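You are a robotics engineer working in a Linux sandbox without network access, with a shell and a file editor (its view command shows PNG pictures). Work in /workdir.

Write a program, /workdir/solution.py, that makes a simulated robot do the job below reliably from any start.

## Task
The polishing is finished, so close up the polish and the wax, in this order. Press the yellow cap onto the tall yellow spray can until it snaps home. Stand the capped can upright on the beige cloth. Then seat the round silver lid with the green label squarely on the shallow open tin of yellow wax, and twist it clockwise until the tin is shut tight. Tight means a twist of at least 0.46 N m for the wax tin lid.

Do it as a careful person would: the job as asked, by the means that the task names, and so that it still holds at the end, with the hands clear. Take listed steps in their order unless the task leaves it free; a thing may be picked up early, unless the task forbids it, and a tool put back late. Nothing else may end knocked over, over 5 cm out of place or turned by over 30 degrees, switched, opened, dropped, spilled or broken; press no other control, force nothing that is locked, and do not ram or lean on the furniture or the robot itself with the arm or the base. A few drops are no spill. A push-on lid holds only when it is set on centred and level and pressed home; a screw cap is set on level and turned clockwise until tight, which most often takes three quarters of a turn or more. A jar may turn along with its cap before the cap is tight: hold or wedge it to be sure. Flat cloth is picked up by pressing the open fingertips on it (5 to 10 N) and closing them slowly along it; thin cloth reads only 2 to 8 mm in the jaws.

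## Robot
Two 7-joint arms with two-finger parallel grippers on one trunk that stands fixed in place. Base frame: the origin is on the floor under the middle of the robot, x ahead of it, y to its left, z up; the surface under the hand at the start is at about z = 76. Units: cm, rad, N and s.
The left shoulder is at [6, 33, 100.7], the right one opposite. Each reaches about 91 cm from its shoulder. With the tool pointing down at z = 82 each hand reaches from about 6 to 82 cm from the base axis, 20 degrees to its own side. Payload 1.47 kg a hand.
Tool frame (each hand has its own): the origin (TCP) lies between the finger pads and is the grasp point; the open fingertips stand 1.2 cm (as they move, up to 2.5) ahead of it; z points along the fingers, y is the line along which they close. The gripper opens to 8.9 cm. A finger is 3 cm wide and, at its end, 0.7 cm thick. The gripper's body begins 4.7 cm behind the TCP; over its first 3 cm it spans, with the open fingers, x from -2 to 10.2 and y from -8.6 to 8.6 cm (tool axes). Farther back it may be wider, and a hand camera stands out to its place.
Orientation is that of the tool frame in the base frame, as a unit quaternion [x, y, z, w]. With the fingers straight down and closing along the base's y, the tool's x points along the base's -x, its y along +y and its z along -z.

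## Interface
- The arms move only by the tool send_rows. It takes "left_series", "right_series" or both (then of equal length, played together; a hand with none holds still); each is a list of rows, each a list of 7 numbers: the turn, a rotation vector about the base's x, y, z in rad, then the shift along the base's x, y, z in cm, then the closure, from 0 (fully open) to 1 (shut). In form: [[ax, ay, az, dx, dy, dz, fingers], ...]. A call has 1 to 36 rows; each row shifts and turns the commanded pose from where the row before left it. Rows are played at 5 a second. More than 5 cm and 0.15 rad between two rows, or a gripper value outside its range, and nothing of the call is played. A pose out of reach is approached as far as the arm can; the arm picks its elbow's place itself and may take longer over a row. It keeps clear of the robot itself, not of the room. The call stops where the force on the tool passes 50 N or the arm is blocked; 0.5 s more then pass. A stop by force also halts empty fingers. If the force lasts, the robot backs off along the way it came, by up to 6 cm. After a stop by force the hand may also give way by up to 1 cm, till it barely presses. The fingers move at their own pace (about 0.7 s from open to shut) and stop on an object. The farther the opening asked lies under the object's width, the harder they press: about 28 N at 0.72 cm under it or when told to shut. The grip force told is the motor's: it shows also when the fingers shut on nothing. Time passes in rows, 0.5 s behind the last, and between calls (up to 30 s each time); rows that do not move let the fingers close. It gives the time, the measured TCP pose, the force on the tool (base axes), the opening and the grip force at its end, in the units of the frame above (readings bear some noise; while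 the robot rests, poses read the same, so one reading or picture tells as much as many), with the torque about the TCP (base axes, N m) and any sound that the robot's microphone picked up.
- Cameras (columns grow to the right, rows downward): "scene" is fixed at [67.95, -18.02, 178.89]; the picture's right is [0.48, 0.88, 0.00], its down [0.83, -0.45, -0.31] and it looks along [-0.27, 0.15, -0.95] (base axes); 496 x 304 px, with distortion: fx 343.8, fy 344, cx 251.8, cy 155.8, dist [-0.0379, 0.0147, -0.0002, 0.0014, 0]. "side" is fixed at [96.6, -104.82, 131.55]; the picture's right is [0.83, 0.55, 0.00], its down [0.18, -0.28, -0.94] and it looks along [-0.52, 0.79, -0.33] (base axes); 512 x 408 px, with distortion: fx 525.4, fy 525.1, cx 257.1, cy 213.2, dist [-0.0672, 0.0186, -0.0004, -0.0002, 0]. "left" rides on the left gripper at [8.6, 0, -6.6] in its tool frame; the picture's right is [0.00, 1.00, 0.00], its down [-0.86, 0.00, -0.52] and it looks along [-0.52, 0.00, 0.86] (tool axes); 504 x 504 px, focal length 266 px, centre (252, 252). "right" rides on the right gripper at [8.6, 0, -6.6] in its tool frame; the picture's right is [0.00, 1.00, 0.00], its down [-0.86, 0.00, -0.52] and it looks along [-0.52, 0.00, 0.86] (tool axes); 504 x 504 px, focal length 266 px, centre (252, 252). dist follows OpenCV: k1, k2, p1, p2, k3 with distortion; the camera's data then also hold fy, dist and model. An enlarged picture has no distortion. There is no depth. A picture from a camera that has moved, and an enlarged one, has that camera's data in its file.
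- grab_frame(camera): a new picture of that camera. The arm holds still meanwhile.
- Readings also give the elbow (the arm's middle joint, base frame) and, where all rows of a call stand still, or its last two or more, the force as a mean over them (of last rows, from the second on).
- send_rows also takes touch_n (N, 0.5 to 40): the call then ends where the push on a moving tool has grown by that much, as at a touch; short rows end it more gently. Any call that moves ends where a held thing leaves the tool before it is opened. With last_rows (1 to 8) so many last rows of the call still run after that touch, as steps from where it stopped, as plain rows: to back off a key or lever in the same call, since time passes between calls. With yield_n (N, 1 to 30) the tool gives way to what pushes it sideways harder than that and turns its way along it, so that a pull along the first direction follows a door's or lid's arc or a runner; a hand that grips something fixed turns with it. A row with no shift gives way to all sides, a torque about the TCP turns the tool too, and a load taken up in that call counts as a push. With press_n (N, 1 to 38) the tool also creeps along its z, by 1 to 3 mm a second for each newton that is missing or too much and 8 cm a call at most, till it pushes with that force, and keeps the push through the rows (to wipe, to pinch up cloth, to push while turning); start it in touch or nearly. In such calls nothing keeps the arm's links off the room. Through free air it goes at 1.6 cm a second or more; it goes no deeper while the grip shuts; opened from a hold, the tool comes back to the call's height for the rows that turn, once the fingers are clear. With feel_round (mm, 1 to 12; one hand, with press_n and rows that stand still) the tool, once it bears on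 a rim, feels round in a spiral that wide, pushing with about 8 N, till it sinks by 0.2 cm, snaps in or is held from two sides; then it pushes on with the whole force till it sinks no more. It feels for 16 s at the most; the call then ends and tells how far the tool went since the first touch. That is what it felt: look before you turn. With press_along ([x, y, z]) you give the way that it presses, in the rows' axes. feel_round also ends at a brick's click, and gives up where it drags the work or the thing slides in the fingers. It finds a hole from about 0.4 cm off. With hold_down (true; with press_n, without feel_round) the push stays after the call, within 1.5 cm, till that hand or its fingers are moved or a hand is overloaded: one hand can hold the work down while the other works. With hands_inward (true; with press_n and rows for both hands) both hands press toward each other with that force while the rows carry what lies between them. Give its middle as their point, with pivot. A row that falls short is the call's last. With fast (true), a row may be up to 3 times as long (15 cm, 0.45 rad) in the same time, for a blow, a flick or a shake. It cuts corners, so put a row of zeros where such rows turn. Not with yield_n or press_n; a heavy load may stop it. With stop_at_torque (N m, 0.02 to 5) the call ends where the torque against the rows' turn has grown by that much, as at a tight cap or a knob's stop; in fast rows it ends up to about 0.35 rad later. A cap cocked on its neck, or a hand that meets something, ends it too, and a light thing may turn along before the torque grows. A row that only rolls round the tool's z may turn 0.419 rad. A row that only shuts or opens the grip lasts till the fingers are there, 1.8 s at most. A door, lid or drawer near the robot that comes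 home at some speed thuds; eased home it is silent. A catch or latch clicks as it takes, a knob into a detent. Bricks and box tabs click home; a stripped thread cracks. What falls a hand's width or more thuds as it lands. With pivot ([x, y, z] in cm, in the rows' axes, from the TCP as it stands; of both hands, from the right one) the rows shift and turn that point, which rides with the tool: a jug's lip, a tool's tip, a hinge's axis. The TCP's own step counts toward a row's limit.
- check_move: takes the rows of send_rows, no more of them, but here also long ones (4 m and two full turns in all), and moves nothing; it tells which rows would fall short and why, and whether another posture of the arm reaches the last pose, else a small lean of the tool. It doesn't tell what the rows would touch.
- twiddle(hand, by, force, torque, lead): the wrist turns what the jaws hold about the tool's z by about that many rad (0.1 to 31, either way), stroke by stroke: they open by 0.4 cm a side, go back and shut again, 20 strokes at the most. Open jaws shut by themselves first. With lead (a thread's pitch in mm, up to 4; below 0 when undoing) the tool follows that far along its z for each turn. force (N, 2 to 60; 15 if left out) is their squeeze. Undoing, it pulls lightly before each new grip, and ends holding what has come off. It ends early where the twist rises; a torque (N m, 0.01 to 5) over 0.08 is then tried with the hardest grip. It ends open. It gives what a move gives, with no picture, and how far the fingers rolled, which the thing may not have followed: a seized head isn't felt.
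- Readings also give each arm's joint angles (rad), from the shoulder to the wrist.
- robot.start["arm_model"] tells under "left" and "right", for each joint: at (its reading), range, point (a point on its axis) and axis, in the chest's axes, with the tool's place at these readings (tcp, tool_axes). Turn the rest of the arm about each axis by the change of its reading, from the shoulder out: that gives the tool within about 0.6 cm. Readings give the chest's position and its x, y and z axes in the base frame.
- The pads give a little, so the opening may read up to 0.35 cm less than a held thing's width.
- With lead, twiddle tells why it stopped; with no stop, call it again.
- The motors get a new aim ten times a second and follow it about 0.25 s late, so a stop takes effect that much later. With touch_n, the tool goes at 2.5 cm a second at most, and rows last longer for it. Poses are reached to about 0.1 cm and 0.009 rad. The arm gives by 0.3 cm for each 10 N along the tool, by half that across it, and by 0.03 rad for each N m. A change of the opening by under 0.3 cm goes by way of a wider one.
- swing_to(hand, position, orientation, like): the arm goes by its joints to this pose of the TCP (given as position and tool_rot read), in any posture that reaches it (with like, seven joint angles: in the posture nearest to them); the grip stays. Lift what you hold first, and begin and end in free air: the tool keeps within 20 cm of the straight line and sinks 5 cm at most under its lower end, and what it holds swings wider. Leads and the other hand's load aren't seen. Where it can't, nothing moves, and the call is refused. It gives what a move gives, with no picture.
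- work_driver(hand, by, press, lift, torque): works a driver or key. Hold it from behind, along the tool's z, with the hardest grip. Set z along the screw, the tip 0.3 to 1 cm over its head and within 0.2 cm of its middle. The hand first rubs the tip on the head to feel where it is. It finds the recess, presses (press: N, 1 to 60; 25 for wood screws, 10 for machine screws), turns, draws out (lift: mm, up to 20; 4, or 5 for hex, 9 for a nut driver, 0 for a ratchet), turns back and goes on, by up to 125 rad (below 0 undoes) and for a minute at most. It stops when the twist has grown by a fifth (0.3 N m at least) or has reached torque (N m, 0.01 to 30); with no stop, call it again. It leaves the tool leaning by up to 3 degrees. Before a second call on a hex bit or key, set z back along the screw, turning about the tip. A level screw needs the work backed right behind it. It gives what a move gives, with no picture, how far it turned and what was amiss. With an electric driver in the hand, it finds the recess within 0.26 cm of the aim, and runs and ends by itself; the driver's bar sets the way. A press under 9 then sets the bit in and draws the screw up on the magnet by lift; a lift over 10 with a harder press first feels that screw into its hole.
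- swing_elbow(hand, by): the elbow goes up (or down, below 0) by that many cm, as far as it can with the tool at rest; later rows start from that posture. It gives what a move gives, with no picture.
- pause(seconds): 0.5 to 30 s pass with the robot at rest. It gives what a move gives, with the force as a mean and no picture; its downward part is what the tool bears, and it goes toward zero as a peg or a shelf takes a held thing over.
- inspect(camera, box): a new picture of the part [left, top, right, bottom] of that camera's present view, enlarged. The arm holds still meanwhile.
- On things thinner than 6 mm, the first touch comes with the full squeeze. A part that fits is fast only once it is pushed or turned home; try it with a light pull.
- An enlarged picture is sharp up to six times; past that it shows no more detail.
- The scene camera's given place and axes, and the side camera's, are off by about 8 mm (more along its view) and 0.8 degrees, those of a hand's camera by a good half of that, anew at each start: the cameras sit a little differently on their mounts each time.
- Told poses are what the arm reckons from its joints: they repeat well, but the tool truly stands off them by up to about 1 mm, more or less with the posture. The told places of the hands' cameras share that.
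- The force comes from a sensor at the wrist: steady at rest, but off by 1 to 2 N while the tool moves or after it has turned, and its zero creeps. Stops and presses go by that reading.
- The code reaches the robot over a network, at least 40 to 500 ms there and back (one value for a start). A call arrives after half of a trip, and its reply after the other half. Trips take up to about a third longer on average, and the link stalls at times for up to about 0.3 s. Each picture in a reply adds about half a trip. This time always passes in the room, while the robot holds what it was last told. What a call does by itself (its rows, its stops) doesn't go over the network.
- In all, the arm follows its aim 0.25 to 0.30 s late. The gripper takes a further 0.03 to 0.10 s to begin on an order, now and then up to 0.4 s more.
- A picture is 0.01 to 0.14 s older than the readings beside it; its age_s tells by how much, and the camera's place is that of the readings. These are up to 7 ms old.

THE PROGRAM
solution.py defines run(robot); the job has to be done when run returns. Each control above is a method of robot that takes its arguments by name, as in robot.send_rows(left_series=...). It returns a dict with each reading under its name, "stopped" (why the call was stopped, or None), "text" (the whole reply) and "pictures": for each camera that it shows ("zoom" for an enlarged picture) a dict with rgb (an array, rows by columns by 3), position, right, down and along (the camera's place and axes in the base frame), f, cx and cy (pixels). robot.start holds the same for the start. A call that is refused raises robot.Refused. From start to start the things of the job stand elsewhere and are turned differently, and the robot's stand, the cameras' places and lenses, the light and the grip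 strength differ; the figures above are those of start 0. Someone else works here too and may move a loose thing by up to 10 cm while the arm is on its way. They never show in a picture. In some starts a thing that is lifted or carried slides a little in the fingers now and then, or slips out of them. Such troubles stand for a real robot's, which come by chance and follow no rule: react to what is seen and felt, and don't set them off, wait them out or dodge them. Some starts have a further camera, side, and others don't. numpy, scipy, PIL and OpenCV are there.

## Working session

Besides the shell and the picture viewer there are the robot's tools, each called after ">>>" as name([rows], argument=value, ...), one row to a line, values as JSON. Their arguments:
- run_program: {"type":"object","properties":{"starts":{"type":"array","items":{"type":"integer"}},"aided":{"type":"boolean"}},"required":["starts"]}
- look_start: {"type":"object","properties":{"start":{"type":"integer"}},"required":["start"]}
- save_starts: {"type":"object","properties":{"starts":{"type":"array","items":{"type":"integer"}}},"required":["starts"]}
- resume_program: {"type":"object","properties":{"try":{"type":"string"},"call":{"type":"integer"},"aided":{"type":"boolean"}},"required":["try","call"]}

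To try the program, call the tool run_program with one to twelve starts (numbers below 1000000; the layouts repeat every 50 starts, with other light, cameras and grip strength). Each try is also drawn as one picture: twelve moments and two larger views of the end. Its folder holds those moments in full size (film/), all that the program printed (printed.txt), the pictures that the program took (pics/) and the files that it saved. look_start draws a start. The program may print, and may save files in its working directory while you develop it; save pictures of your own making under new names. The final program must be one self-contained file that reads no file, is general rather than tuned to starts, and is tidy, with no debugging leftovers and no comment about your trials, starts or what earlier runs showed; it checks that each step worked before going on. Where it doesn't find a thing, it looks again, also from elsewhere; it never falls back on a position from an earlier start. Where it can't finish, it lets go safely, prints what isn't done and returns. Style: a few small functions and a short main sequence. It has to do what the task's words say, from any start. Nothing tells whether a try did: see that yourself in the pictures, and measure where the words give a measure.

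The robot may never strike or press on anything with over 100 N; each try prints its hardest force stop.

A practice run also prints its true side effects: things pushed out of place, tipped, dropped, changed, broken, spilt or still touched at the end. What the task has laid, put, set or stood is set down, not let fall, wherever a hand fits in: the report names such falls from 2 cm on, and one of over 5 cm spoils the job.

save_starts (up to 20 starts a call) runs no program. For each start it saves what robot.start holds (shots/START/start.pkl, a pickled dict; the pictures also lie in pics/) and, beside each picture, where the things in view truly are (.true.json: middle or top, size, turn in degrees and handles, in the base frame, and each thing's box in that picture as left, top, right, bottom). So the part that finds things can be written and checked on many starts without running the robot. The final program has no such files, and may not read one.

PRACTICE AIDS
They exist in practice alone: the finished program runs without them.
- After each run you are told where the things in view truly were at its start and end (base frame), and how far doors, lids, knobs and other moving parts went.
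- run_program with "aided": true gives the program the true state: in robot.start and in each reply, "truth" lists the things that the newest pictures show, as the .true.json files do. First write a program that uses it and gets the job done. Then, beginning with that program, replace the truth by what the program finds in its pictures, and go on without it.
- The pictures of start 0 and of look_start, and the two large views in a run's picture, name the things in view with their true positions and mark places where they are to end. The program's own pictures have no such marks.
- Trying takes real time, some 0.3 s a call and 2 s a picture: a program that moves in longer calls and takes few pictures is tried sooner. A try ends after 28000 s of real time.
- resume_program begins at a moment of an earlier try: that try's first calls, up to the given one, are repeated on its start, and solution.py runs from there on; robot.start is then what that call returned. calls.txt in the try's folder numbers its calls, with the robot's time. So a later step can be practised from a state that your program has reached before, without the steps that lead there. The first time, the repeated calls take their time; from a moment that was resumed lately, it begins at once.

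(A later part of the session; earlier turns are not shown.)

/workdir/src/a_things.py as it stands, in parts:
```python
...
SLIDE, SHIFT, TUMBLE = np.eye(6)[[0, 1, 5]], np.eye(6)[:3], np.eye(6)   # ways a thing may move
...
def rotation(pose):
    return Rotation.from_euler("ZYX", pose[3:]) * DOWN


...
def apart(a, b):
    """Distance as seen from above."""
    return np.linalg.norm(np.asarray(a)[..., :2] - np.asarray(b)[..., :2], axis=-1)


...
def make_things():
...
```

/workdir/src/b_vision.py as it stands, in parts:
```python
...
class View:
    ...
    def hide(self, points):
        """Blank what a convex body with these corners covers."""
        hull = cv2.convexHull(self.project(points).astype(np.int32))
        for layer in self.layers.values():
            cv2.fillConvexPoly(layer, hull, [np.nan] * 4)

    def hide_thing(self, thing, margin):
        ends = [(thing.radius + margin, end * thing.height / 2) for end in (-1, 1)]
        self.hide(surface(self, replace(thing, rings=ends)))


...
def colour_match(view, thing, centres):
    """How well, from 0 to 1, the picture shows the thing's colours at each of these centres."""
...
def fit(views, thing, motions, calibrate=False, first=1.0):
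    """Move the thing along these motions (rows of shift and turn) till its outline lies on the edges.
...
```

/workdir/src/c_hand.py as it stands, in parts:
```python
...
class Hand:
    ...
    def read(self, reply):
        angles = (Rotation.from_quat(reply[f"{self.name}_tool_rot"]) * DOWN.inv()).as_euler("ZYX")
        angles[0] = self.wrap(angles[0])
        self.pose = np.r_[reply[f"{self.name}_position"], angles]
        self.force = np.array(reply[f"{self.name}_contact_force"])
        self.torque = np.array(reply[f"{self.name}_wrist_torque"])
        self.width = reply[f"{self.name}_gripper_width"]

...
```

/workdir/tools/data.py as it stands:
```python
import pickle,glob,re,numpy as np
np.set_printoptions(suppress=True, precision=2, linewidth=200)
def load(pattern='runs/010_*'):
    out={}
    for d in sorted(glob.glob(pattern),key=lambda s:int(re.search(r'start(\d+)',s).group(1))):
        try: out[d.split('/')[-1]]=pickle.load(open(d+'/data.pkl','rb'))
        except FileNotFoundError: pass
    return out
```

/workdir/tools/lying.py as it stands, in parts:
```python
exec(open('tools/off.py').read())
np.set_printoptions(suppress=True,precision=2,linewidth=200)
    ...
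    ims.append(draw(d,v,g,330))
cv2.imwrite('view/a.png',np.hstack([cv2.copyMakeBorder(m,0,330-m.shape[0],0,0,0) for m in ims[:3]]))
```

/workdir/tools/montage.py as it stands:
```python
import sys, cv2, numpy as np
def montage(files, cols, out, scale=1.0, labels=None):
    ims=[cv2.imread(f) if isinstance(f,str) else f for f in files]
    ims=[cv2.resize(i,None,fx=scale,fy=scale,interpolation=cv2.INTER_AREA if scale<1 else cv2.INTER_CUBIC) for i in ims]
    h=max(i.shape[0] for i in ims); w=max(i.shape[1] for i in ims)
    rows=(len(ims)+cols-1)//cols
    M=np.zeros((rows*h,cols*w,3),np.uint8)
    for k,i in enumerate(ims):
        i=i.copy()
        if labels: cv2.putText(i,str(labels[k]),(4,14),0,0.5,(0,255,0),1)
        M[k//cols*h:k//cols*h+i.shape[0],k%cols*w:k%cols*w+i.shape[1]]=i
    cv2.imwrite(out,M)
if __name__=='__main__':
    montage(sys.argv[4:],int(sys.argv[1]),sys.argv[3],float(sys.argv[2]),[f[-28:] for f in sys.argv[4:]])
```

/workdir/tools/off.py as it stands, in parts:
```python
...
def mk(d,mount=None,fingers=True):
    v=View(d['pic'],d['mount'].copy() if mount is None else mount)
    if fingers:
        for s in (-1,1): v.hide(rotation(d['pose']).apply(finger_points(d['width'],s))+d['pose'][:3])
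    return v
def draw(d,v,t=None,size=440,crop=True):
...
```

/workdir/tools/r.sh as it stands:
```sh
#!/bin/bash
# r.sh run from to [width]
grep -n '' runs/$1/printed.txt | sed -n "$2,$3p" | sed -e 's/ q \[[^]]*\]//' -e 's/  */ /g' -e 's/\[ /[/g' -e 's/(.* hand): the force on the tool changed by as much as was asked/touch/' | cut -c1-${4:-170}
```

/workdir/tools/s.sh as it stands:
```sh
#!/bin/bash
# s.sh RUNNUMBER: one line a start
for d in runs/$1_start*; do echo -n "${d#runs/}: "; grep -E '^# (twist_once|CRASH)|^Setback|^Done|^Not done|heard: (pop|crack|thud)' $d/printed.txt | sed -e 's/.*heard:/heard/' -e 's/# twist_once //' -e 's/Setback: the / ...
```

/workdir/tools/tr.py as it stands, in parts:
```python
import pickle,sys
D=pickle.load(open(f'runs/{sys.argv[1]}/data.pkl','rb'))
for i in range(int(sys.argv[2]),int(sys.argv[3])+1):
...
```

>>> run_program(starts=[21,30,31,32,33,34,35,36], aided=true)

```text
start 21: the program ran to its end; ended at 505 s after 259 calls; force stops 0; side effects: none; picture: runs/022_start21/film.png
truly, at the start (base frame, cm): furniture polish can middle [33.9, 43.6, 85.7], turned -26.0 degrees; polishing cloth middle [61.6, -27.0, 76.8], its own corners [[55.5, -14.0, 76.1], [63.4, -29.1, 76.1], [65.8, -39.9, 76.1], [75.4, -25.9, 76.1]], 70% lying open; wax tin middle [34.7, 4.6, 77.1], turned -7.0 degrees; wax tin lid middle [45.0, 8.0, 83.5], turned -90.0 degrees; lid middle [41.0, -20.0, 78.6], turned -90.0 degrees; maple test block middle [45.0, 8.0, 79.5], turned -90.0 degrees; cross screwdriver middle [59.5, 2.0, 77.5], turned -86.0 degrees
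truly, at the end (base frame, cm): furniture polish can middle [63.1, -27.7, 85.9], turned -26.0 degrees; polishing cloth middle [61.7, -27.0, 76.5], its own corners [[55.6, -13.9, 76.1], [63.2, -29.1, 76.0], [65.9, -39.9, 76.1], [75.4, -25.9, 76.1]], 70% lying open; wax tin middle [34.9, 5.0, 77.1], turned -21.0 degrees; lid middle [63.0, -27.5, 95.1], turned -90.0 degrees
truly, parts that move: first tuning key turns from 0 (shut) to 360 (open) degrees: 0 at the start, 0 to 0 on the way, 0 at the end; second tuning key turns from 0 (shut) to 360 (open) degrees: 0 at the start, 0 to 0 on the way, 0 at the end; third tuning key turns from 0 (shut) to 360 (open) degrees: 0 at the start, 0 to 0 on the way, 0 at the end; fourth tuning key turns from 0 (shut) to 360 (open) degrees: -0 at the start, -0 to -0 on the way, -0 at the end; fifth tuning key turns from 0 (shut) to 360 (open) degrees: 0 at the start, 0 to 0 on the way, 0 at the end

start 30: the program ran to its end; ended at 584 s after 263 calls; force stops 0; side effects: none; picture: runs/022_start30/film.png
truly, at the start (base frame, cm): furniture polish can middle [36.3, 39.3, 85.7], turned 15.0 degrees; polishing cloth middle [61.6, -22.0, 76.8], its own corners [[55.5, -9.0, 76.1], [63.4, -24.1, 76.1], [65.9, -34.9, 76.1], [75.4, -20.9, 76.1]], 70% lying open; wax tin middle [44.8, 1.3, 77.1], turned 88.0 degrees; lid middle [41.0, -15.0, 78.6], turned -90.0 degrees; wax tin lid middle [45.0, 13.0, 83.5], turned -90.0 degrees; maple test block middle [45.0, 13.0, 79.5], turned -90.0 degrees; cross screwdriver middle [59.5, 7.0, 77.5], turned -86.0 degrees
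truly, at the end (base frame, cm): furniture polish can middle [63.0, -22.8, 85.9], turned 11.0 degrees; polishing cloth middle [61.6, -22.0, 76.6], its own corners [[55.6, -8.9, 76.1], [63.2, -24.1, 76.0], [65.9, -34.9, 76.1], [75.4, -20.8, 76.3]], 70% lying open; wax tin middle [45.3, 1.4, 77.1], turned 65.0 degrees; lid middle [62.9, -22.5, 95.1], turned -101.0 degrees; guitar neck middle [63.9, -45.7, 78.7], turned -90.0 degrees
truly, parts that move: first tuning key turns from 0 (shut) to 360 (open) degrees: 0 at the start, 0 to 0 on the way, 0 at the end; second tuning key turns from 0 (shut) to 360 (open) degrees: 0 at the start, 0 to 0 on the way, 0 at the end; third tuning key turns from 0 (shut) to 360 (open) degrees: 0 at the start, 0 to 0 on the way, 0 at the end; fourth tuning key turns from 0 (shut) to 360 (open) degrees: -0 at the start, -0 to -0 on the way, -0 at the end; fifth tuning key turns from 0 (shut) to 360 (open) degrees: 0 at the start, 0 to 0 on the way, 0 at the end; sixth tuning key turns from 0 (shut) to 360 (open) degrees: -0 at the start, -0 to -0 on the way, -0 at the end

start 31: the program ran to its end; ended at 484 s after 253 calls; force stops 0; side effects: none; picture: runs/022_start31/film.png
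truly, at the start (base frame, cm): furniture polish can middle [44.4, 42.6, 85.7], turned 159.0 degrees; polishing cloth middle [66.6, -27.0, 76.8], its own corners [[60.5, -14.0, 76.1], [68.4, -29.1, 76.1], [70.8, -39.9, 76.1], [80.4, -25.9, 76.1]], 70% lying open; wax tin middle [42.7, -3.2, 77.1], turned -3.0 degrees; lid middle [46.0, -20.0, 78.6], turned -90.0 degrees; wax tin lid middle [50.0, 8.0, 83.5], turned -90.0 degrees; maple test block middle [50.0, 8.0, 79.5], turned -90.0 degrees
truly, at the end (base frame, cm): furniture polish can middle [68.5, -28.2, 85.9], turned 153.0 degrees; polishing cloth middle [66.6, -26.9, 76.6], its own corners [[60.7, -13.8, 76.1], [68.0, -29.2, 76.0], [70.9, -39.9, 76.1], [80.4, -25.8, 76.1]], 71% lying open; wax tin middle [43.2, -3.0, 77.1], turned -13.0 degrees; lid middle [68.3, -28.0, 95.2], turned -98.0 degrees
truly, parts that move: first tuning key turns from 0 (shut) to 360 (open) degrees: 0 at the start, 0 to 0 on the way, 0 at the end; second tuning key turns from 0 (shut) to 360 (open) degrees: 0 at the start, 0 to 0 on the way, 0 at the end; third tuning key turns from 0 (shut) to 360 (open) degrees: 0 at the start, 0 to 0 on the way, 0 at the end; fourth tuning key turns from 0 (shut) to 360 (open) degrees: -0 at the start, -0 to -0 on the way, -0 at the end; fifth tuning key turns from 0 (shut) to 360 (open) degrees: 0 at the start, 0 to 0 on the way, 0 at the end

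start 32: the program ran to its end; ended at 482 s after 251 calls; force stops 0; side effects: none; picture: runs/022_start32/film.png
truly, at the start (base frame, cm): furniture polish can middle [37.1, 34.3, 85.7], turned -74.0 degrees; polishing cloth middle [61.6, -32.0, 76.8], its own corners [[55.5, -19.0, 76.1], [63.4, -34.1, 76.1], [65.8, -44.9, 76.1], [75.4, -30.9, 76.1]], 70% lying open; wax tin middle [47.3, -8.4, 77.1], turned -139.0 degrees; wax tin lid middle [45.0, 3.0, 83.5], turned -90.0 degrees; lid middle [41.0, -25.0, 78.6], turned -90.0 degrees; maple test block middle [45.0, 3.0, 79.5], turned -90.0 degrees; cross screwdriver middle [59.5, -3.0, 77.5], turned -86.0 degrees; bench brush middle [61.8, 21.9, 78.3], turned -90.0 degrees
truly, at the end (base frame, cm): furniture polish can middle [63.0, -33.1, 85.9], turned -81.0 degrees; polishing cloth middle [61.6, -32.0, 76.6], its own corners [[55.6, -18.9, 76.1], [63.1, -34.2, 76.0], [65.9, -44.9, 76.1], [75.4, -30.9, 76.2]], 70% lying open; wax tin middle [47.7, -8.1, 77.1], turned -151.0 degrees; lid middle [63.0, -33.1, 95.2], turned -96.0 degrees; wax tin lid middle [47.7, -8.1, 78.1], turned 162.0 degrees
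truly, parts that move: first tuning key turns from 0 (shut) to 360 (open) degrees: 0 at the start, 0 to 0 on the way, 0 at the end; second tuning key turns from 0 (shut) to 360 (open) degrees: 0 at the start, 0 to 0 on the way, 0 at the end; third tuning key turns from 0 (shut) to 360 (open) degrees: 0 at the start, 0 to 0 on the way, 0 at the end; fourth tuning key turns from 0 (shut) to 360 (open) degrees: -0 at the start, -0 to -0 on the way, -0 at the end; fifth tuning key turns from 0 (shut) to 360 (open) degrees: 0 at the start, 0 to 0 on the way, 0 at the end

start 33: the program ran to its end; ended at 1343 s after 638 calls; force stops 0; side effects: none; picture: runs/022_start33/film.png
truly, at the start (base frame, cm): furniture polish can middle [32.1, 25.1, 85.7], turned -98.0 degrees; polishing cloth middle [56.6, -32.0, 76.8], its own corners [[50.6, -19.0, 76.1], [58.4, -34.1, 76.1], [60.9, -44.9, 76.1], [70.4, -30.9, 76.1]], 70% lying open; wax tin middle [29.7, -14.7, 77.1], turned 73.0 degrees; lid middle [36.0, -25.0, 78.6], turned -90.0 degrees; wax tin lid middle [40.0, 3.0, 83.5], turned -90.0 degrees; maple test block middle [40.0, 3.0, 79.5], turned -90.0 degrees; guitar neck middle [58.9, -55.7, 78.7], turned -90.0 degrees; guitar end jack plug middle [70.0, -27.9, 76.7], turned 179.0 degrees; penlight battery middle [64.0, -11.5, 78.5], turned -90.0 degrees
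truly, at the end (base frame, cm): furniture polish can middle [57.8, -33.4, 85.9], turned -98.0 degrees; polishing cloth middle [56.6, -32.0, 76.5], its own corners [[50.7, -18.9, 76.1], [58.1, -34.2, 76.0], [60.9, -44.9, 76.1], [70.4, -30.8, 76.3]], 70% lying open; wax tin middle [31.1, -13.2, 77.1], turned 10.0 degrees; lid middle [57.7, -33.2, 95.1], turned -86.0 degrees; wax tin lid middle [31.1, -13.2, 78.1], turned 55.0 degrees
truly, parts that move: hardware drawer slides from 0 (shut) to 400 (open) mm: 0 at the start, 0 to 0 on the way, 0 at the end; first tuning key turns from 0 (shut) to 360 (open) degrees: 0 at the start, 0 to 0 on the way, 0 at the end; second tuning key turns from 0 (shut) to 360 (open) degrees: 0 at the start, 0 to 0 on the way, 0 at the end; third tuning key turns from 0 (shut) to 360 (open) degrees: 0 at the start, 0 to 0 on the way, 0 at the end; fourth tuning key turns from 0 (shut) to 360 (open) degrees: -0 at the start, -0 to -0 on the way, -0 at the end; fifth tuning key turns from 0 (shut) to 360 (open) degrees: 0 at the start, 0 to 0 on the way, 0 at the end

start 34: the program ran to its end; ended at 1408 s after 602 calls; force stops 0; side effects: none; picture: runs/022_start34/film.png
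truly, at the start (base frame, cm): furniture polish can middle [55.6, 39.7, 85.7], turned -129.0 degrees; polishing cloth middle [66.6, -32.0, 76.8], its own corners [[60.5, -19.0, 76.1], [68.4, -34.1, 76.1], [70.8, -44.9, 76.1], [80.4, -30.9, 76.1]], 70% lying open; wax tin middle [44.7, -14.4, 77.1], turned -80.0 degrees; wax tin lid middle [50.0, 3.0, 83.5], turned -90.0 degrees; lid middle [46.0, -25.0, 78.6], turned -90.0 degrees; maple test block middle [50.0, 3.0, 79.5], turned -90.0 degrees; cross screwdriver middle [64.5, -3.0, 77.5], turned -86.0 degrees
truly, at the end (base frame, cm): furniture polish can middle [41.9, 18.0, 85.7], turned -129.0 degrees; polishing cloth middle [66.6, -32.0, 76.8], its own corners [[60.5, -19.0, 76.1], [68.4, -34.1, 76.1], [70.8, -44.9, 76.1], [80.4, -30.9, 76.1]], 70% lying open; wax tin middle [44.7, -14.4, 77.1], turned -80.0 degrees
truly, parts that move: tools drawer slides from 0 (shut) to 400 (open) mm: 0 at the start, 0 to 0 on the way, 0 at the end

start 35: the program ran to its end; ended at 745 s after 374 calls; force stops 0; side effects: none; picture: runs/022_start35/film.png
truly, at the start (base frame, cm): furniture polish can middle [43.7, 31.7, 85.7], turned -52.0 degrees; polishing cloth middle [56.6, -32.0, 76.8], its own corners [[50.5, -19.0, 76.1], [58.4, -34.1, 76.1], [60.8, -44.9, 76.1], [70.4, -30.9, 76.1]], 70% lying open; wax tin middle [39.7, -6.0, 77.1], turned -2.0 degrees; wax tin lid middle [40.0, 3.0, 83.5], turned -90.0 degrees; maple test block middle [40.0, 3.0, 79.5], turned -90.0 degrees; lid middle [36.0, -25.0, 78.6], turned -90.0 degrees; bench brush middle [56.8, 21.9, 78.3], turned -90.0 degrees; cross screwdriver middle [54.5, -3.0, 77.5], turned -86.0 degrees
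truly, at the end (base frame, cm): furniture polish can middle [58.0, -32.7, 85.9], turned -45.0 degrees; polishing cloth middle [56.7, -32.0, 76.6], its own corners [[50.6, -18.9, 76.1], [58.2, -34.1, 76.0], [60.9, -44.9, 76.1], [70.4, -30.9, 76.2]], 70% lying open; wax tin middle [40.0, -5.7, 77.1], turned -8.0 degrees; lid middle [57.9, -32.5, 95.1], turned -97.0 degrees; wax tin lid middle [40.0, -5.7, 78.1], turned 127.0 degrees
truly, parts that move: second tuning key turns from 0 (shut) to 360 (open) degrees: 0 at the start, 0 to 0 on the way, 0 at the end; third tuning key turns from 0 (shut) to 360 (open) degrees: 0 at the start, 0 to 0 on the way, 0 at the end; first tuning key turns from 0 (shut) to 360 (open) degrees: 0 at the start, 0 to 0 on the way, 0 at the end; fourth tuning key turns from 0 (shut) to 360 (open) degrees: -0 at the start, -0 to -0 on the way, -0 at the end; fifth tuning key turns from 0 (shut) to 360 (open) degrees: 0 at the start, 0 to 0 on the way, 0 at the end

start 36: the program ran to its end; ended at 470 s after 254 calls; force stops 0; side effects: none; picture: runs/022_start36/film.png
truly, at the start (base frame, cm): furniture polish can middle [39.4, 14.7, 85.7], turned -179.0 degrees; polishing cloth middle [66.6, -27.0, 76.8], its own corners [[60.5, -14.0, 76.1], [68.4, -29.1, 76.1], [70.8, -39.9, 76.1], [80.4, -25.9, 76.1]], 70% lying open; wax tin middle [46.1, -8.1, 77.1], turned -61.0 degrees; wax tin lid middle [50.0, 8.0, 83.5], turned -90.0 degrees; maple test block middle [50.0, 8.0, 79.5], turned -90.0 degrees; lid middle [46.0, -20.0, 78.6], turned -90.0 degrees; cross screwdriver middle [64.5, 2.0, 77.5], turned -86.0 degrees
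truly, at the end (base frame, cm): furniture polish can middle [67.9, -27.8, 85.9], turned -173.0 degrees; polishing cloth middle [66.6, -27.0, 76.6], its own corners [[60.7, -13.9, 76.1], [68.0, -29.2, 76.0], [70.9, -39.9, 76.1], [80.4, -25.8, 76.3]], 70% lying open; wax tin middle [46.6, -8.0, 77.1], turned -69.0 degrees; lid middle [67.8, -27.6, 95.1], turned -73.0 degrees; wax tin lid middle [46.6, -8.0, 78.1], turned 156.0 degrees
truly, parts that move: third tuning key turns from 0 (shut) to 360 (open) degrees: 0 at the start, 0 to 0 on the way, 0 at the end; fourth tuning key turns from 0 (shut) to 360 (open) degrees: -0 at the start, -0 to -0 on the way, -0 at the end; fifth tuning key turns from 0 (shut) to 360 (open) degrees: 0 at the start, 0 to 0 on the way, 0 at the end; first tuning key turns from 0 (shut) to 360 (open) degrees: 0 at the start, 0 to 0 on the way, 0 at the end; second tuning key turns from 0 (shut) to 360 (open) degrees: 0 at the start, 0 to 0 on the way, 0 at the end
```

```bash
cd /workdir; bash tools/s.sh 022
```

```text
022_start21: 0.07;0.25;0.75;Done.;
022_start30: 0.10;0.16;0.91;Done.;
022_start31: !spray can slid in the fingers;0.36;0.77;Done.;
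022_start32: 0.07;0.74;Done.;
022_start33: 6 !spray can is not where it was;0.13;0.15;0.18;0.41;0.74;Done.;
022_start34: 8 !spray can is not where it was;Not done: cap the can, stand can on cloth, tighten the lid, stand can on cloth;
022_start35: !spray can slipped out of the fingers;!capped can slid in the fingers;!tin lid slid in the fingers;0.07;0.35;0.72;Done.;
022_start36: !capped can slid in the fingers;0.29;0.92;Done.;
```

```bash
cd /workdir && for s in 21 30 31 32 33 34 35 36; do echo -n "$s: "; grep -A1 'check_grasp.*yellow cap' runs/022_start$s/printed.txt | grep spot | awk '{printf "%s %s ", $3, $6}' | tr -d ']' | cut -c1-250; echo; done; n=$(grep -n -m1 Setback runs/022_start34/printed.txt | cut -d: -f1); bash tools/r.sh 022_start34 $((n-12)) $n 150
```

```text
21: p34 0.23 

30: p34 0.2 

31: p37 0.33 

32: p34 0.37 

33: p28 0.19 p29 0.42 p30 0.15 p31 0.39 p32 0.15 p33 0.36 p34 0.16 p35 0.4 p48 0.2 p49 0.33 p50 0.19 p51 0.34 p52 0.18 p53 0.33 p54 0.0 p55 0.35 p68 0.16 p69 0.39 p70 0.11 p71 0.4 p72 0.14 p73 0.38 p74 0.14 p75 0.41 p88 0.13 p89 0.42 p90 0.15 p91 0.34 p9

34: p35 0.16 p36 0.04 p37 0.35 p39 0.14 p40 0.4 p41 0.17 p42 0.41 p43 0.15 p44 0.05 p45 0.37 p59 0.17 p60 0.38 p61 0.14 p62 0.39 p63 0.15 p64 0.04 p65 0.41 p67 0.17 p68 0.42 p82 0.18 p83 0.41 p84 0.15 p85 0.41 p86 0.18 p87 0.37 p88 0.16 p89 0.4 p103 0.18

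35: p40 0.34 

36: p27 0.26 

99:# spot p42 True [0.85, 0.41] spray can [41.82 18.07 85.75] tilt 0.0 ERR [-0.08 0.07 0.05] true tilt 0
100: r 252.0 [41.97 18.09 102.71 3.12 -0.01 -0. ] f [-0.5 0.4 -0.3] t [-0.06 -0.08 0.01] w 5.68 28.2
101: r 256.5 [41.86 18.16 102.66 -1.57 -0.01 -0. ] f [-0.1 0. -0.8] t [-0.01 -0.02 0. ] w 5.68 28.2
102:# check_grasp p43 0.99 [-0.07 0.22 -0.01] yellow cap [41.86 18.09 102.44] tilt 0.3 ERR [-0.04 -0.01 -0.06] true tilt 0
103:# spot p43 False [0.15, 0.15] spray can [41.82 18.07 85.75] tilt 0.0 ERR [-0.08 0.07 0.05] true tilt 0
104: r 263.1 [41.89 18.06 104.31 3.12 -0.01 -0. ] f [-0.8 0.2 -0.7] t [-0.01 -0.12 0. ] w 5.68 27.6
105:# check_grasp p44 0.91 [-0.07 0.22 -0.01] yellow cap [41.82 18.06 104.09] tilt 0.3 ERR [-0.18 -0.04 -0.01] true tilt 0
106:# spot p44 False [0.05, 0.05] spray can [41.82 18.07 85.75] tilt 0.0 ERR [-0.08 0.07 0.05] true tilt 0
107: r 266.1 [41.88 18.08 102.69 3.12 -0.01 -0. ] f [-0.2 0.1 -0.3] t [0. -0.04 0. ] w 5.68 27.8
108: r 270.6 [41.82 18.02 105.89 1.52 -0.01 -0. ] f [-0.2 -0.3 -0.8] t [0.03 -0.03 0. ] w 5.68 28.1
109:# check_grasp p45 1.06 [-0.07 0.22 -0.01] yellow cap [41.82 18.09 105.67] tilt 0.2 ERR [-0.08 0.09 -0.03] true tilt 0
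110:# spot p45 True [1.06, 0.37] spray can [41.85 18.08 85.75] tilt 0.0 ERR [-0.05 0.08 0.05] true tilt 0
111:Setback: the spray can is not where it was
```

```bash
cd /workdir && cat > tools/under.py <<'E'
exec(open('tools/off.py').read())
np.set_printoptions(suppress=True,precision=2,linewidth=200)
import os
if not os.path.exists('view/under.pkl') or 'new' in sys.argv:
    out=[]
    for r in sorted(glob.glob('runs/01[5-9]_*')+glob.glob('runs/02*')):
        try: D=pickle.load(open(r+'/data.pkl','rb'))
        except Exception: continue
        k=[(r[5:8]+'s'+r.split('start')[1]+f'p{i}',d) for i,d in enumerate(D) if d.get('held') and d['held'][0]=='yellow cap' and d['truth'] and apart(d['truth']['furniture polish can']['centre'],d['pose'])<1]
        out+=k[:4]
    pickle.dump(out,open('view/under.pkl','wb'))
C=pickle.load(open('view/under.pkl','rb'))
can,_,cap,*_=make_things(); ims=[]; res=[]
for id,d in C:
    v=mk(d); v.hide(rotation(d['pose']).apply(list(product((0, 3.9), (-8, 8), (-8, -4.5)))) + d['pose'][:3]); v.hide_thing(replace(cap,centre=d['held'][1],axis=d['held'][2]),0.15)
    t=replace(can,centre=np.r_[d['truth']['furniture polish can']['centre'][:2],85.75])
    g=replace(t); e=fit([v],g,SLIDE,first=0.6)
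    ps=np.array([colour_match(v,replace(g,patches=(p,),standing=()),g.centre[None])[0] for p in can.patches+can.standing])
    res.append((e*ps.prod(),id,round(d['pose'][2],1),round(e,2),ps,(g.centre-t.centre)[:2]))
    if id in sys.argv: ims.append(draw(d,v,g,400,crop=False))
res.sort(key=lambda r:r[0])
for r in res[:14]+res[-2:]: print(round(r[0],2),*r[1:])
print(len(res),np.median([r[0] for r in res]), np.std([r[-1] for r in res],axis=0))
if ims: cv2.imwrite('view/a.png',np.hstack(ims))
E
python3 tools/under.py 022s34p35 022s34p36 022s34p37
```

```text
0.11 015s7p73 101.8 0.41 [0.96 0.28 1.   1.  ] [0.17 0.08]
0.15 022s33p28 102.2 0.57 [0.65 0.41 1.   1.  ] [0.3  0.12]
0.16 022s34p35 102.5 0.57 [0.57 0.49 1.   1.  ] [ 0.02 -0.04]
0.18 022s33p30 102.2 0.57 [0.61 0.5  1.   1.  ] [0.22 0.19]
0.2 022s30p34 102.5 0.69 [0.62 0.47 1.   1.  ] [0.12 0.01]
0.22 015s7p86 100.1 0.42 [1.   0.52 1.   1.  ] [0.04 0.08]
0.23 016s0p41 100.2 0.67 [0.75 0.46 1.   1.  ] [-0.01 -0.1 ]
0.23 015s7p72 100.3 0.45 [1.   0.51 1.   1.  ] [0.12 0.13]
0.24 022s21p34 102.5 0.68 [0.71 0.49 1.   1.  ] [-0.09  0.12]
0.24 022s36p27 102.5 0.58 [0.64 0.66 1.   1.  ] [0.06 0.02]
0.25 015s1p34 100.1 0.63 [0.63 0.63 1.   1.  ] [-0.   -0.14]
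0.28 019s16p34 100.2 0.61 [0.63 0.72 1.   1.  ] [0.07 0.06]
0.28 019s12p34 100.2 0.7 [0.54 0.75 1.   1.  ] [-0.14 -0.05]
0.3 021s25p27 100.3 0.71 [0.7  0.61 1.   1.  ] [0.08 0.07]
0.46 015s9p34 100.2 0.77 [0.84 0.72 1.   1.  ] [ 0.04 -0.05]
0.47 018s13p69 100.2 0.8 [0.83 0.71 1.   1.  ] [-0.01 -0.06]
52 0.3565118463324085 [0.09 0.08]
```

View /workdir/view/a.png

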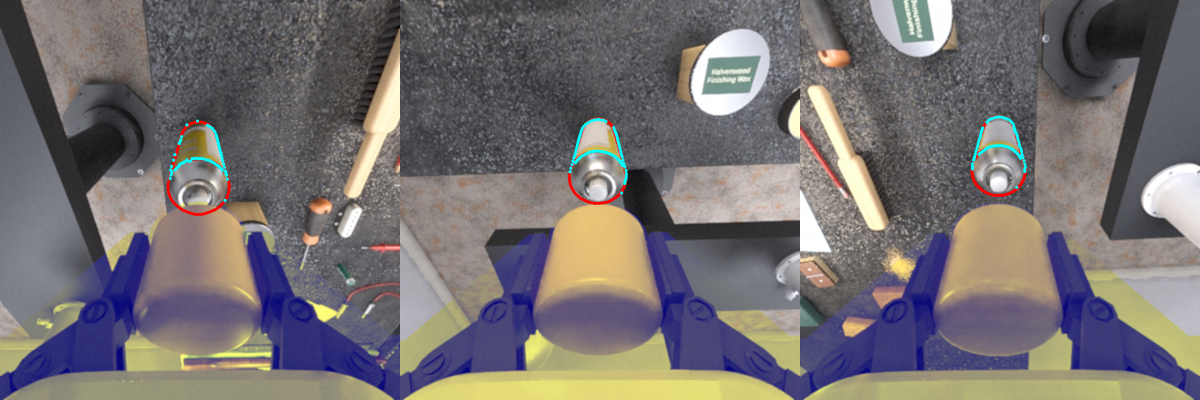

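```bash
cd /workdir && cat src/a_things.py src/b_vision.py
```

```text
"""Cap the polish, stand it on the cloth, then screw the lid tight on the wax tin.

Lengths are in cm. A tool pose is [x, y, z, yaw, pitch, roll]; with no turn the
fingers point down and the hand's camera is on the side of the robot.
"""
import re
from contextlib import suppress
from dataclasses import dataclass, field, replace
from itertools import product, takewhile

import cv2
import numpy as np
from scipy.ndimage import distance_transform_edt, gaussian_filter, gaussian_filter1d, grey_erosion
from scipy.optimize import least_squares
from scipy.spatial.transform import Rotation

BENCH = 76.0
UP = np.array([0.0, 0.0, 1.0])
DOWN = Rotation.from_quat([0, 1, 0, 0])
SLIDE, SHIFT, TUMBLE = np.eye(6)[[0, 1, 5]], np.eye(6)[:3], np.eye(6)   # ways a thing may move


class Setback(Exception):
    """A step did not work and has to be begun again."""


def rotation(pose):
    return Rotation.from_euler("ZYX", pose[3:]) * DOWN


def pose_at(point, z, yaw, pitch=0.0, tool_point=(0, 0, 0)):
    """The pose that puts a point of the tool at height z over a point of the bench."""
    pose = np.array([point[0], point[1], z, yaw, pitch, 0.0])
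    pose[:3] -= rotation(pose).apply(tool_point)
    return pose


def apart(a, b):
    """Distance as seen from above."""
    return np.linalg.norm(np.asarray(a)[..., :2] - np.asarray(b)[..., :2], axis=-1)


def resample(points, marks, new_marks):
    return np.column_stack([np.interp(new_marks, marks, column) for column in points.T])


def arc(radius, height, half_angle=np.pi, count=12):
    """Points on a circle round z, to both sides of x."""
    angles = half_angle * ((2 * np.arange(count) + 1) / count - 1)
    return np.c_[radius * np.cos(angles), radius * np.sin(angles), np.full(count, height)]


def arcs(*specs):
    return np.vstack([arc(*spec) for spec in specs])


# ---------------------------------------------------------------- the things

@dataclass(eq=False)
class Thing:
    """A round thing: its shape and colours about its centre, and where it was last seen."""
    name: str
    radius: float
    height: float
    rings: tuple = ()      # (radius, height) of the circles that make up its outline
    patches: tuple = ()    # (colour, points, whether they show it); x faces the camera
    standing: tuple = ()   # further patches that hold only while it stands
    seam: tuple = ()       # a circle whose near half shows as an edge
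    edges: str = "light"   # the picture layer in which its outline is clearest
    grip: float = 0.0      # height of the TCP over its centre when gripped standing
    perches: tuple = (0,)  # heights over the bench at which to look for it
    fallen: tuple = tuple(arc(1, 0, count=24))   # its axes after a fall
    centre: np.ndarray = None
    axis: np.ndarray = field(default_factory=UP.copy)

    @property
    def upright(self):
        return self.axis[2] > np.cos(0.15)

    @property
    def lying(self):
        return abs(self.axis[2]) < 0.7

    @property
    def motions(self):
        return SHIFT if len(self.perches) > 1 else SLIDE

    @property
    def half_height(self):
        return abs(self.axis[2]) * self.height / 2 + np.hypot(*self.axis[:2]) * self.radius

    @property
    def top(self):
        return self.centre[2] + self.half_height

    def turned(self, axis):
        """A copy that rests on the same surface with its axis another way."""
        other = replace(self, axis=axis)
        other.centre = self.centre + (other.half_height - self.half_height) * UP
        return other


def make_things():
    label = ("label", arcs((2.85, 3, 1), (2.85, -2, 1), (2.85, -7, 1)), True)
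    foot = ("yellow", arcs((4.5, -10, 1.7)), False)
    can = Thing("spray can", 2.85, 19.5, ((2.75, -9.2), (2.8, 6.6), (1.7, 8.25)),
                (label, ("yellow", arcs((2.85, 5.9, 1.2)), True), ("yellow", arcs((2, 7.8), (1, 8.5)), False)),
                (foot,), seam=(2.83, 6.5), grip=5.75)
    capped = Thing("capped can", 2.85, 21.6, ((2.72, -9.9), (2.81, 5.6), (2.77, 10.25), (2.62, 10.5)),
                   (label, ("yellow", arcs((2.8, 6, 1), (2.8, 9, 1), (1.7, 10.8)), True)),
                   (foot, ("yellow", arcs((-4, 10.8, 1.5)), False)), seam=(2.82, 5.55), grip=6.6)
    cap = Thing("yellow cap", 2.85, 5.2, ((2.81, -2.66), (2.77, 2.08), (2.62, 2.3)),
                (("yellow", arcs((2.3, -2.2), (2.3, 2.2), (1, 0)), True),
                 ("yellow", arcs((5.2, 0)), False)), grip=0.2)
    tin = Thing("wax tin", 4.0, 2.2, ((3.852, 1.1),),
                (("wax", arcs((1.5, 1), (3.2, 1)), True), ("wax", arcs((4.8, 1)), False)),
                edges="yellowness", fallen=())
    lid = Thing("tin lid", 4.3, 1.1, ((4.17, 0.32),),
                (("green", arcs((1.2, 0.5), (1.8, 0.5)), True),
                 ("grey", arcs((3.9, 0.5)), True), ("green", arcs((5, 0.5)), False)),
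                grip=0.15, perches=(0, 2, 4.5, 7), fallen=tuple(arc(0.5 ** 0.5, 0.5 ** 0.5, count=8)))
    cloth = Thing("cloth", 8.0, 0.6,
                  patches=(("beige", arcs((2, 0), (5, 0)), True),
                           ("beige", arcs((6.5, 0), (8, 0, np.pi, 24)), True),
                           ("beige", arcs((16, 0)), False)))
    return can, capped, cap, tin, lid, cloth


# ---------------------------------------------------------------- seeing

BENCH_GRID = np.mgrid[20:78:0.5, -50:62:0.5].reshape(2, -1).T
SEEN = 0.2   # the least score that counts as having seen a thing


class View:
    """A picture from a hand's camera; mount is how far that camera sits off its told place."""

    def __init__(self, picture, mount):
        self.mount = mount
        self.origin = np.array(picture["position"])
        self.axes = np.array([picture["right"], picture["down"], picture["along"]]).T
        self.focal, self.middle = picture["f"], np.array([picture["cx"], picture["cy"]]) - 0.5
        self.layers = colour_layers(picture["rgb"].astype(np.float32))

    @property
    def eye(self):
        return self.origin + self.axes @ self.mount[:3]

    def project(self, points):
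        local = (points - self.eye) @ (self.axes @ Rotation.from_rotvec(self.mount[3:]).as_matrix())
        return local[..., :2] / np.maximum(local[..., 2:], 0.5) * self.focal + self.middle

    def sample(self, layer, pixels):
        """Values at these pixels, with a last axis for channels; NaN where nothing is seen."""
        grid = pixels.reshape(len(pixels), -1, 2).astype(np.float32)
        values = cv2.remap(self.layers[layer], grid, None, cv2.INTER_LINEAR, borderValue=[np.nan] * 4)
        return values.reshape(*pixels.shape[:-1], -1)

    def hide(self, points):
        """Blank what a convex body with these corners covers."""
        hull = cv2.convexHull(self.project(points).astype(np.int32))
        for layer in self.layers.values():
            cv2.fillConvexPoly(layer, hull, [np.nan] * 4)

    def hide_thing(self, thing, margin):
        ends = [(thing.radius + margin, end * thing.height / 2) for end in (-1, 1)]
        self.hide(surface(self, replace(thing, rings=ends)))


def colour_layers(rgb):
    r, g, b = np.moveaxis(cv2.GaussianBlur(rgb, (0, 0), 0.8), 2, 0)
    yellowness = (np.minimum(r, g) - b) / (np.maximum(r, g) + 15)
    hue = (g + 5) / (r + 5)
    soft = np.log(cv2.GaussianBlur(rgb, (0, 0), 4) + 10)
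    soft -= np.median(soft[len(soft) // 4:len(soft) // 2], axis=(0, 1))
    brightness = (r + g) / np.median(r + g + 1)
    yellow = (yellowness > 0.4) & (hue > 0.68) & (hue < 1.03)
    grey = np.ptp([r, g, b], axis=0) < 0.2 * (g + 15)
    layers = {
        "light": np.log(rgb + 30),
        "yellowness": 3 * yellowness,
        "yellow": yellow,
        "grey": grey,
        "label": yellow | (brightness > 1.15),
        "wax": (yellowness > 0.1) & (yellowness < 0.55) & (hue > 0.78) & (hue < 1.1) & (brightness > 1.3),
        "green": (g - r > 0.13 * (g + 15)) & (b < 1.02 * g) & (b > 0.55 * g),
        "beige": (yellowness > -0.02) & (yellowness < 0.33) & (hue > 0.8) & (hue < 1.06) & (brightness > 2),
        "bare": (np.abs(soft[..., 0] - soft[..., 2]) < 0.11) & (np.abs(soft.mean(2)) < 0.5),
    }
    return {name: np.ascontiguousarray(layer, np.float32) for name, layer in layers.items()}


def facing(view, centres, axis):
    """Axes (as rows) of a round thing, with x turned toward the camera."""
    y = np.cross(axis, view.eye - centres + 1e-6)
    y /= np.linalg.norm(y, axis=-1, keepdims=True)
    return np.stack([np.cross(y, axis), y, np.broadcast_to(axis, y.shape)], axis=-2)


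def colour_match(view, thing, centres):
    """How well, from 0 to 1, the picture shows the thing's colours at each of these centres."""
    axes, score = facing(view, centres, thing.axis), 1.0
    ends = ("yellow", arcs((1, thing.height / 2 + 2.5)), False)
    for colour, points, shown in thing.patches + ((ends,) if thing.lying else thing.standing):
        values = view.sample(colour, view.project(points @ axes + centres[:, None]))[..., 0]
        seen = np.maximum(np.isfinite(values).sum(1), 0.4 * len(points))
        share = np.nansum(values, axis=1) / seen
        score = score * (share if shown else 1 - share)
    return score


def surface(view, thing):
    """Points on the thing's rings, in the base frame."""
    points = np.vstack([arc(radius, height, count=72) for radius, height in thing.rings])
    return points @ facing(view, thing.centre, thing.axis) + thing.centre


def outline(view, thing):
    """Points on the thing's visible edges, and the edges' directions in the picture."""
    points = surface(view, thing)
    pixels = view.project(points)
    hull = cv2.convexHull(pixels.astype(np.float32), returnPoints=False).ravel()
    hull = np.r_[hull, hull[0]]
    run = np.r_[0, np.cumsum(np.linalg.norm(np.diff(pixels[hull], axis=0), axis=1))]
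    curves = [resample(points[hull], run, np.linspace(0, run[-1], 90, endpoint=False))]
    if thing.seam:
        curves.append(arc(*thing.seam, 1.1, 40) @ facing(view, thing.centre, thing.axis) + thing.centre)
    along = np.vstack([np.gradient(view.project(curve), axis=0) for curve in curves])
    return np.vstack(curves), along / (np.linalg.norm(along, axis=1, keepdims=True) + 1e-9)


def match_edges(view, thing, reach):
    """Pair outline points with edges in the picture up to reach away.

    Gives the points, their pixels, the edges' normals (cm per pixel) and how many points were in sight.
    """
    points, along = outline(view, thing)
    across = along[:, ::-1] * [1, -1]
    scale = view.focal / np.maximum((points - view.eye) @ view.axes[:, 2:], 0.5)
    steps = np.arange(-30, 31)
    stride = np.maximum(reach * scale, 3) / 20 * across
    lines = view.project(points)[:, None] + steps[:, None] * stride[:, None]
    strips = np.mean([view.sample(thing.edges, lines + (side * scale * along)[:, None])
                      for side in np.linspace(-0.15, 0.15, 7)], axis=0)
    change = 7.5 * gaussian_filter1d(strips, 3, axis=1, order=1, truncate=2.5)
    slope = np.linalg.norm(change, axis=2) * np.where(change[..., 0] < 0, 1, 0.5)
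    in_sight = np.isfinite(slope[:, 30])
    slope, each = np.nan_to_num(slope), np.arange(len(points))
    shifts = np.mgrid[-20:21, -20:21].reshape(2, -1).T
    shifted = np.rint(shifts @ across.T).astype(int)
    expected = shifted[np.sqrt(slope)[each, shifted + 30].sum(1).argmax()]
    best = np.where(np.abs(steps - expected[:, None]) <= 9, slope, 0).argmax(1)
    good = in_sight & (slope[each, best] > 0.15) & (np.abs(steps[best] - expected) < 9)
    return points[good], lines[each, best][good], (across / scale)[good], in_sight.sum()


def fit(views, thing, motions, calibrate=False, first=1.0):
    """Move the thing along these motions (rows of shift and turn) till its outline lies on the edges.

    With calibrate the camera's mount is fitted too. Gives the share of the outline that fits.
    """
    mount = views[0].mount
    for reach in np.geomspace(first, 0.2, 4):
        matches = [match_edges(view, thing, reach) for view in views]

        def misses(x):
            motion = x[:len(motions)] @ motions
            turn = Rotation.from_rotvec(motion[3:]).as_matrix().T
            if calibrate:
                mount[:] = x[len(motions):]
            errors = [((view.project((points - thing.centre) @ turn + thing.centre + motion[:3]) - pixels)
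                       * normals).sum(1) for view, (points, pixels, normals, _) in zip(views, matches)]
            return np.concatenate([mount * np.repeat([0.03, 5], 3), motion * np.repeat([0.05, 0.3], 3), *errors])

        start = np.r_[np.zeros(len(motions)), mount if calibrate else []]
        x = least_squares(misses, start, loss="cauchy", f_scale=reach / 5, max_nfev=20).x
        errors = misses(x)[12:]
        motion = x[:len(motions)] @ motions
        thing.centre = thing.centre + motion[:3]
        thing.axis = Rotation.from_rotvec(motion[3:]).apply(thing.axis)
    in_sight = max(sum(match[3] for match in matches), 30 * len(views))
    pixel = np.linalg.norm(np.vstack([match[2] for match in matches]), axis=1)
    return np.exp(-(errors / np.hypot(0.06 + 0.004 * thing.height, 0.7 * pixel)) ** 2).sum() / in_sight


def rate(views, thing, motions, **options):
    """Fit a copy of the thing; gives its score by edges and colours, and the copy."""
    guess = replace(thing)
    edges = fit(views, guess, motions, **options) if thing.rings else 1.0
    return edges * np.mean([colour_match(view, guess, guess.centre[None]) for view in views]), guess


def best(rated):
    return max(rated, key=lambda pair: pair[0], default=(0.0, None))


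def sightings(view, thing, axes=(UP,)):
    """Rated guesses at where the thing rests with its axis along one of these."""
    found = []
    for guess, perch in product([replace(thing, axis=axis) for axis in axes], thing.perches):
        centres = np.c_[BENCH_GRID, np.full(len(BENCH_GRID), BENCH + perch + guess.half_height)]
        scores = colour_match(view, guess, centres)
        for _ in range(3):
            if scores.max() > 0.1:
                guess.centre = centres[scores.argmax()]
                scores[apart(centres, guess.centre) < thing.radius] = 0
                found.append(rate([view], guess, thing.motions))
    return found
```

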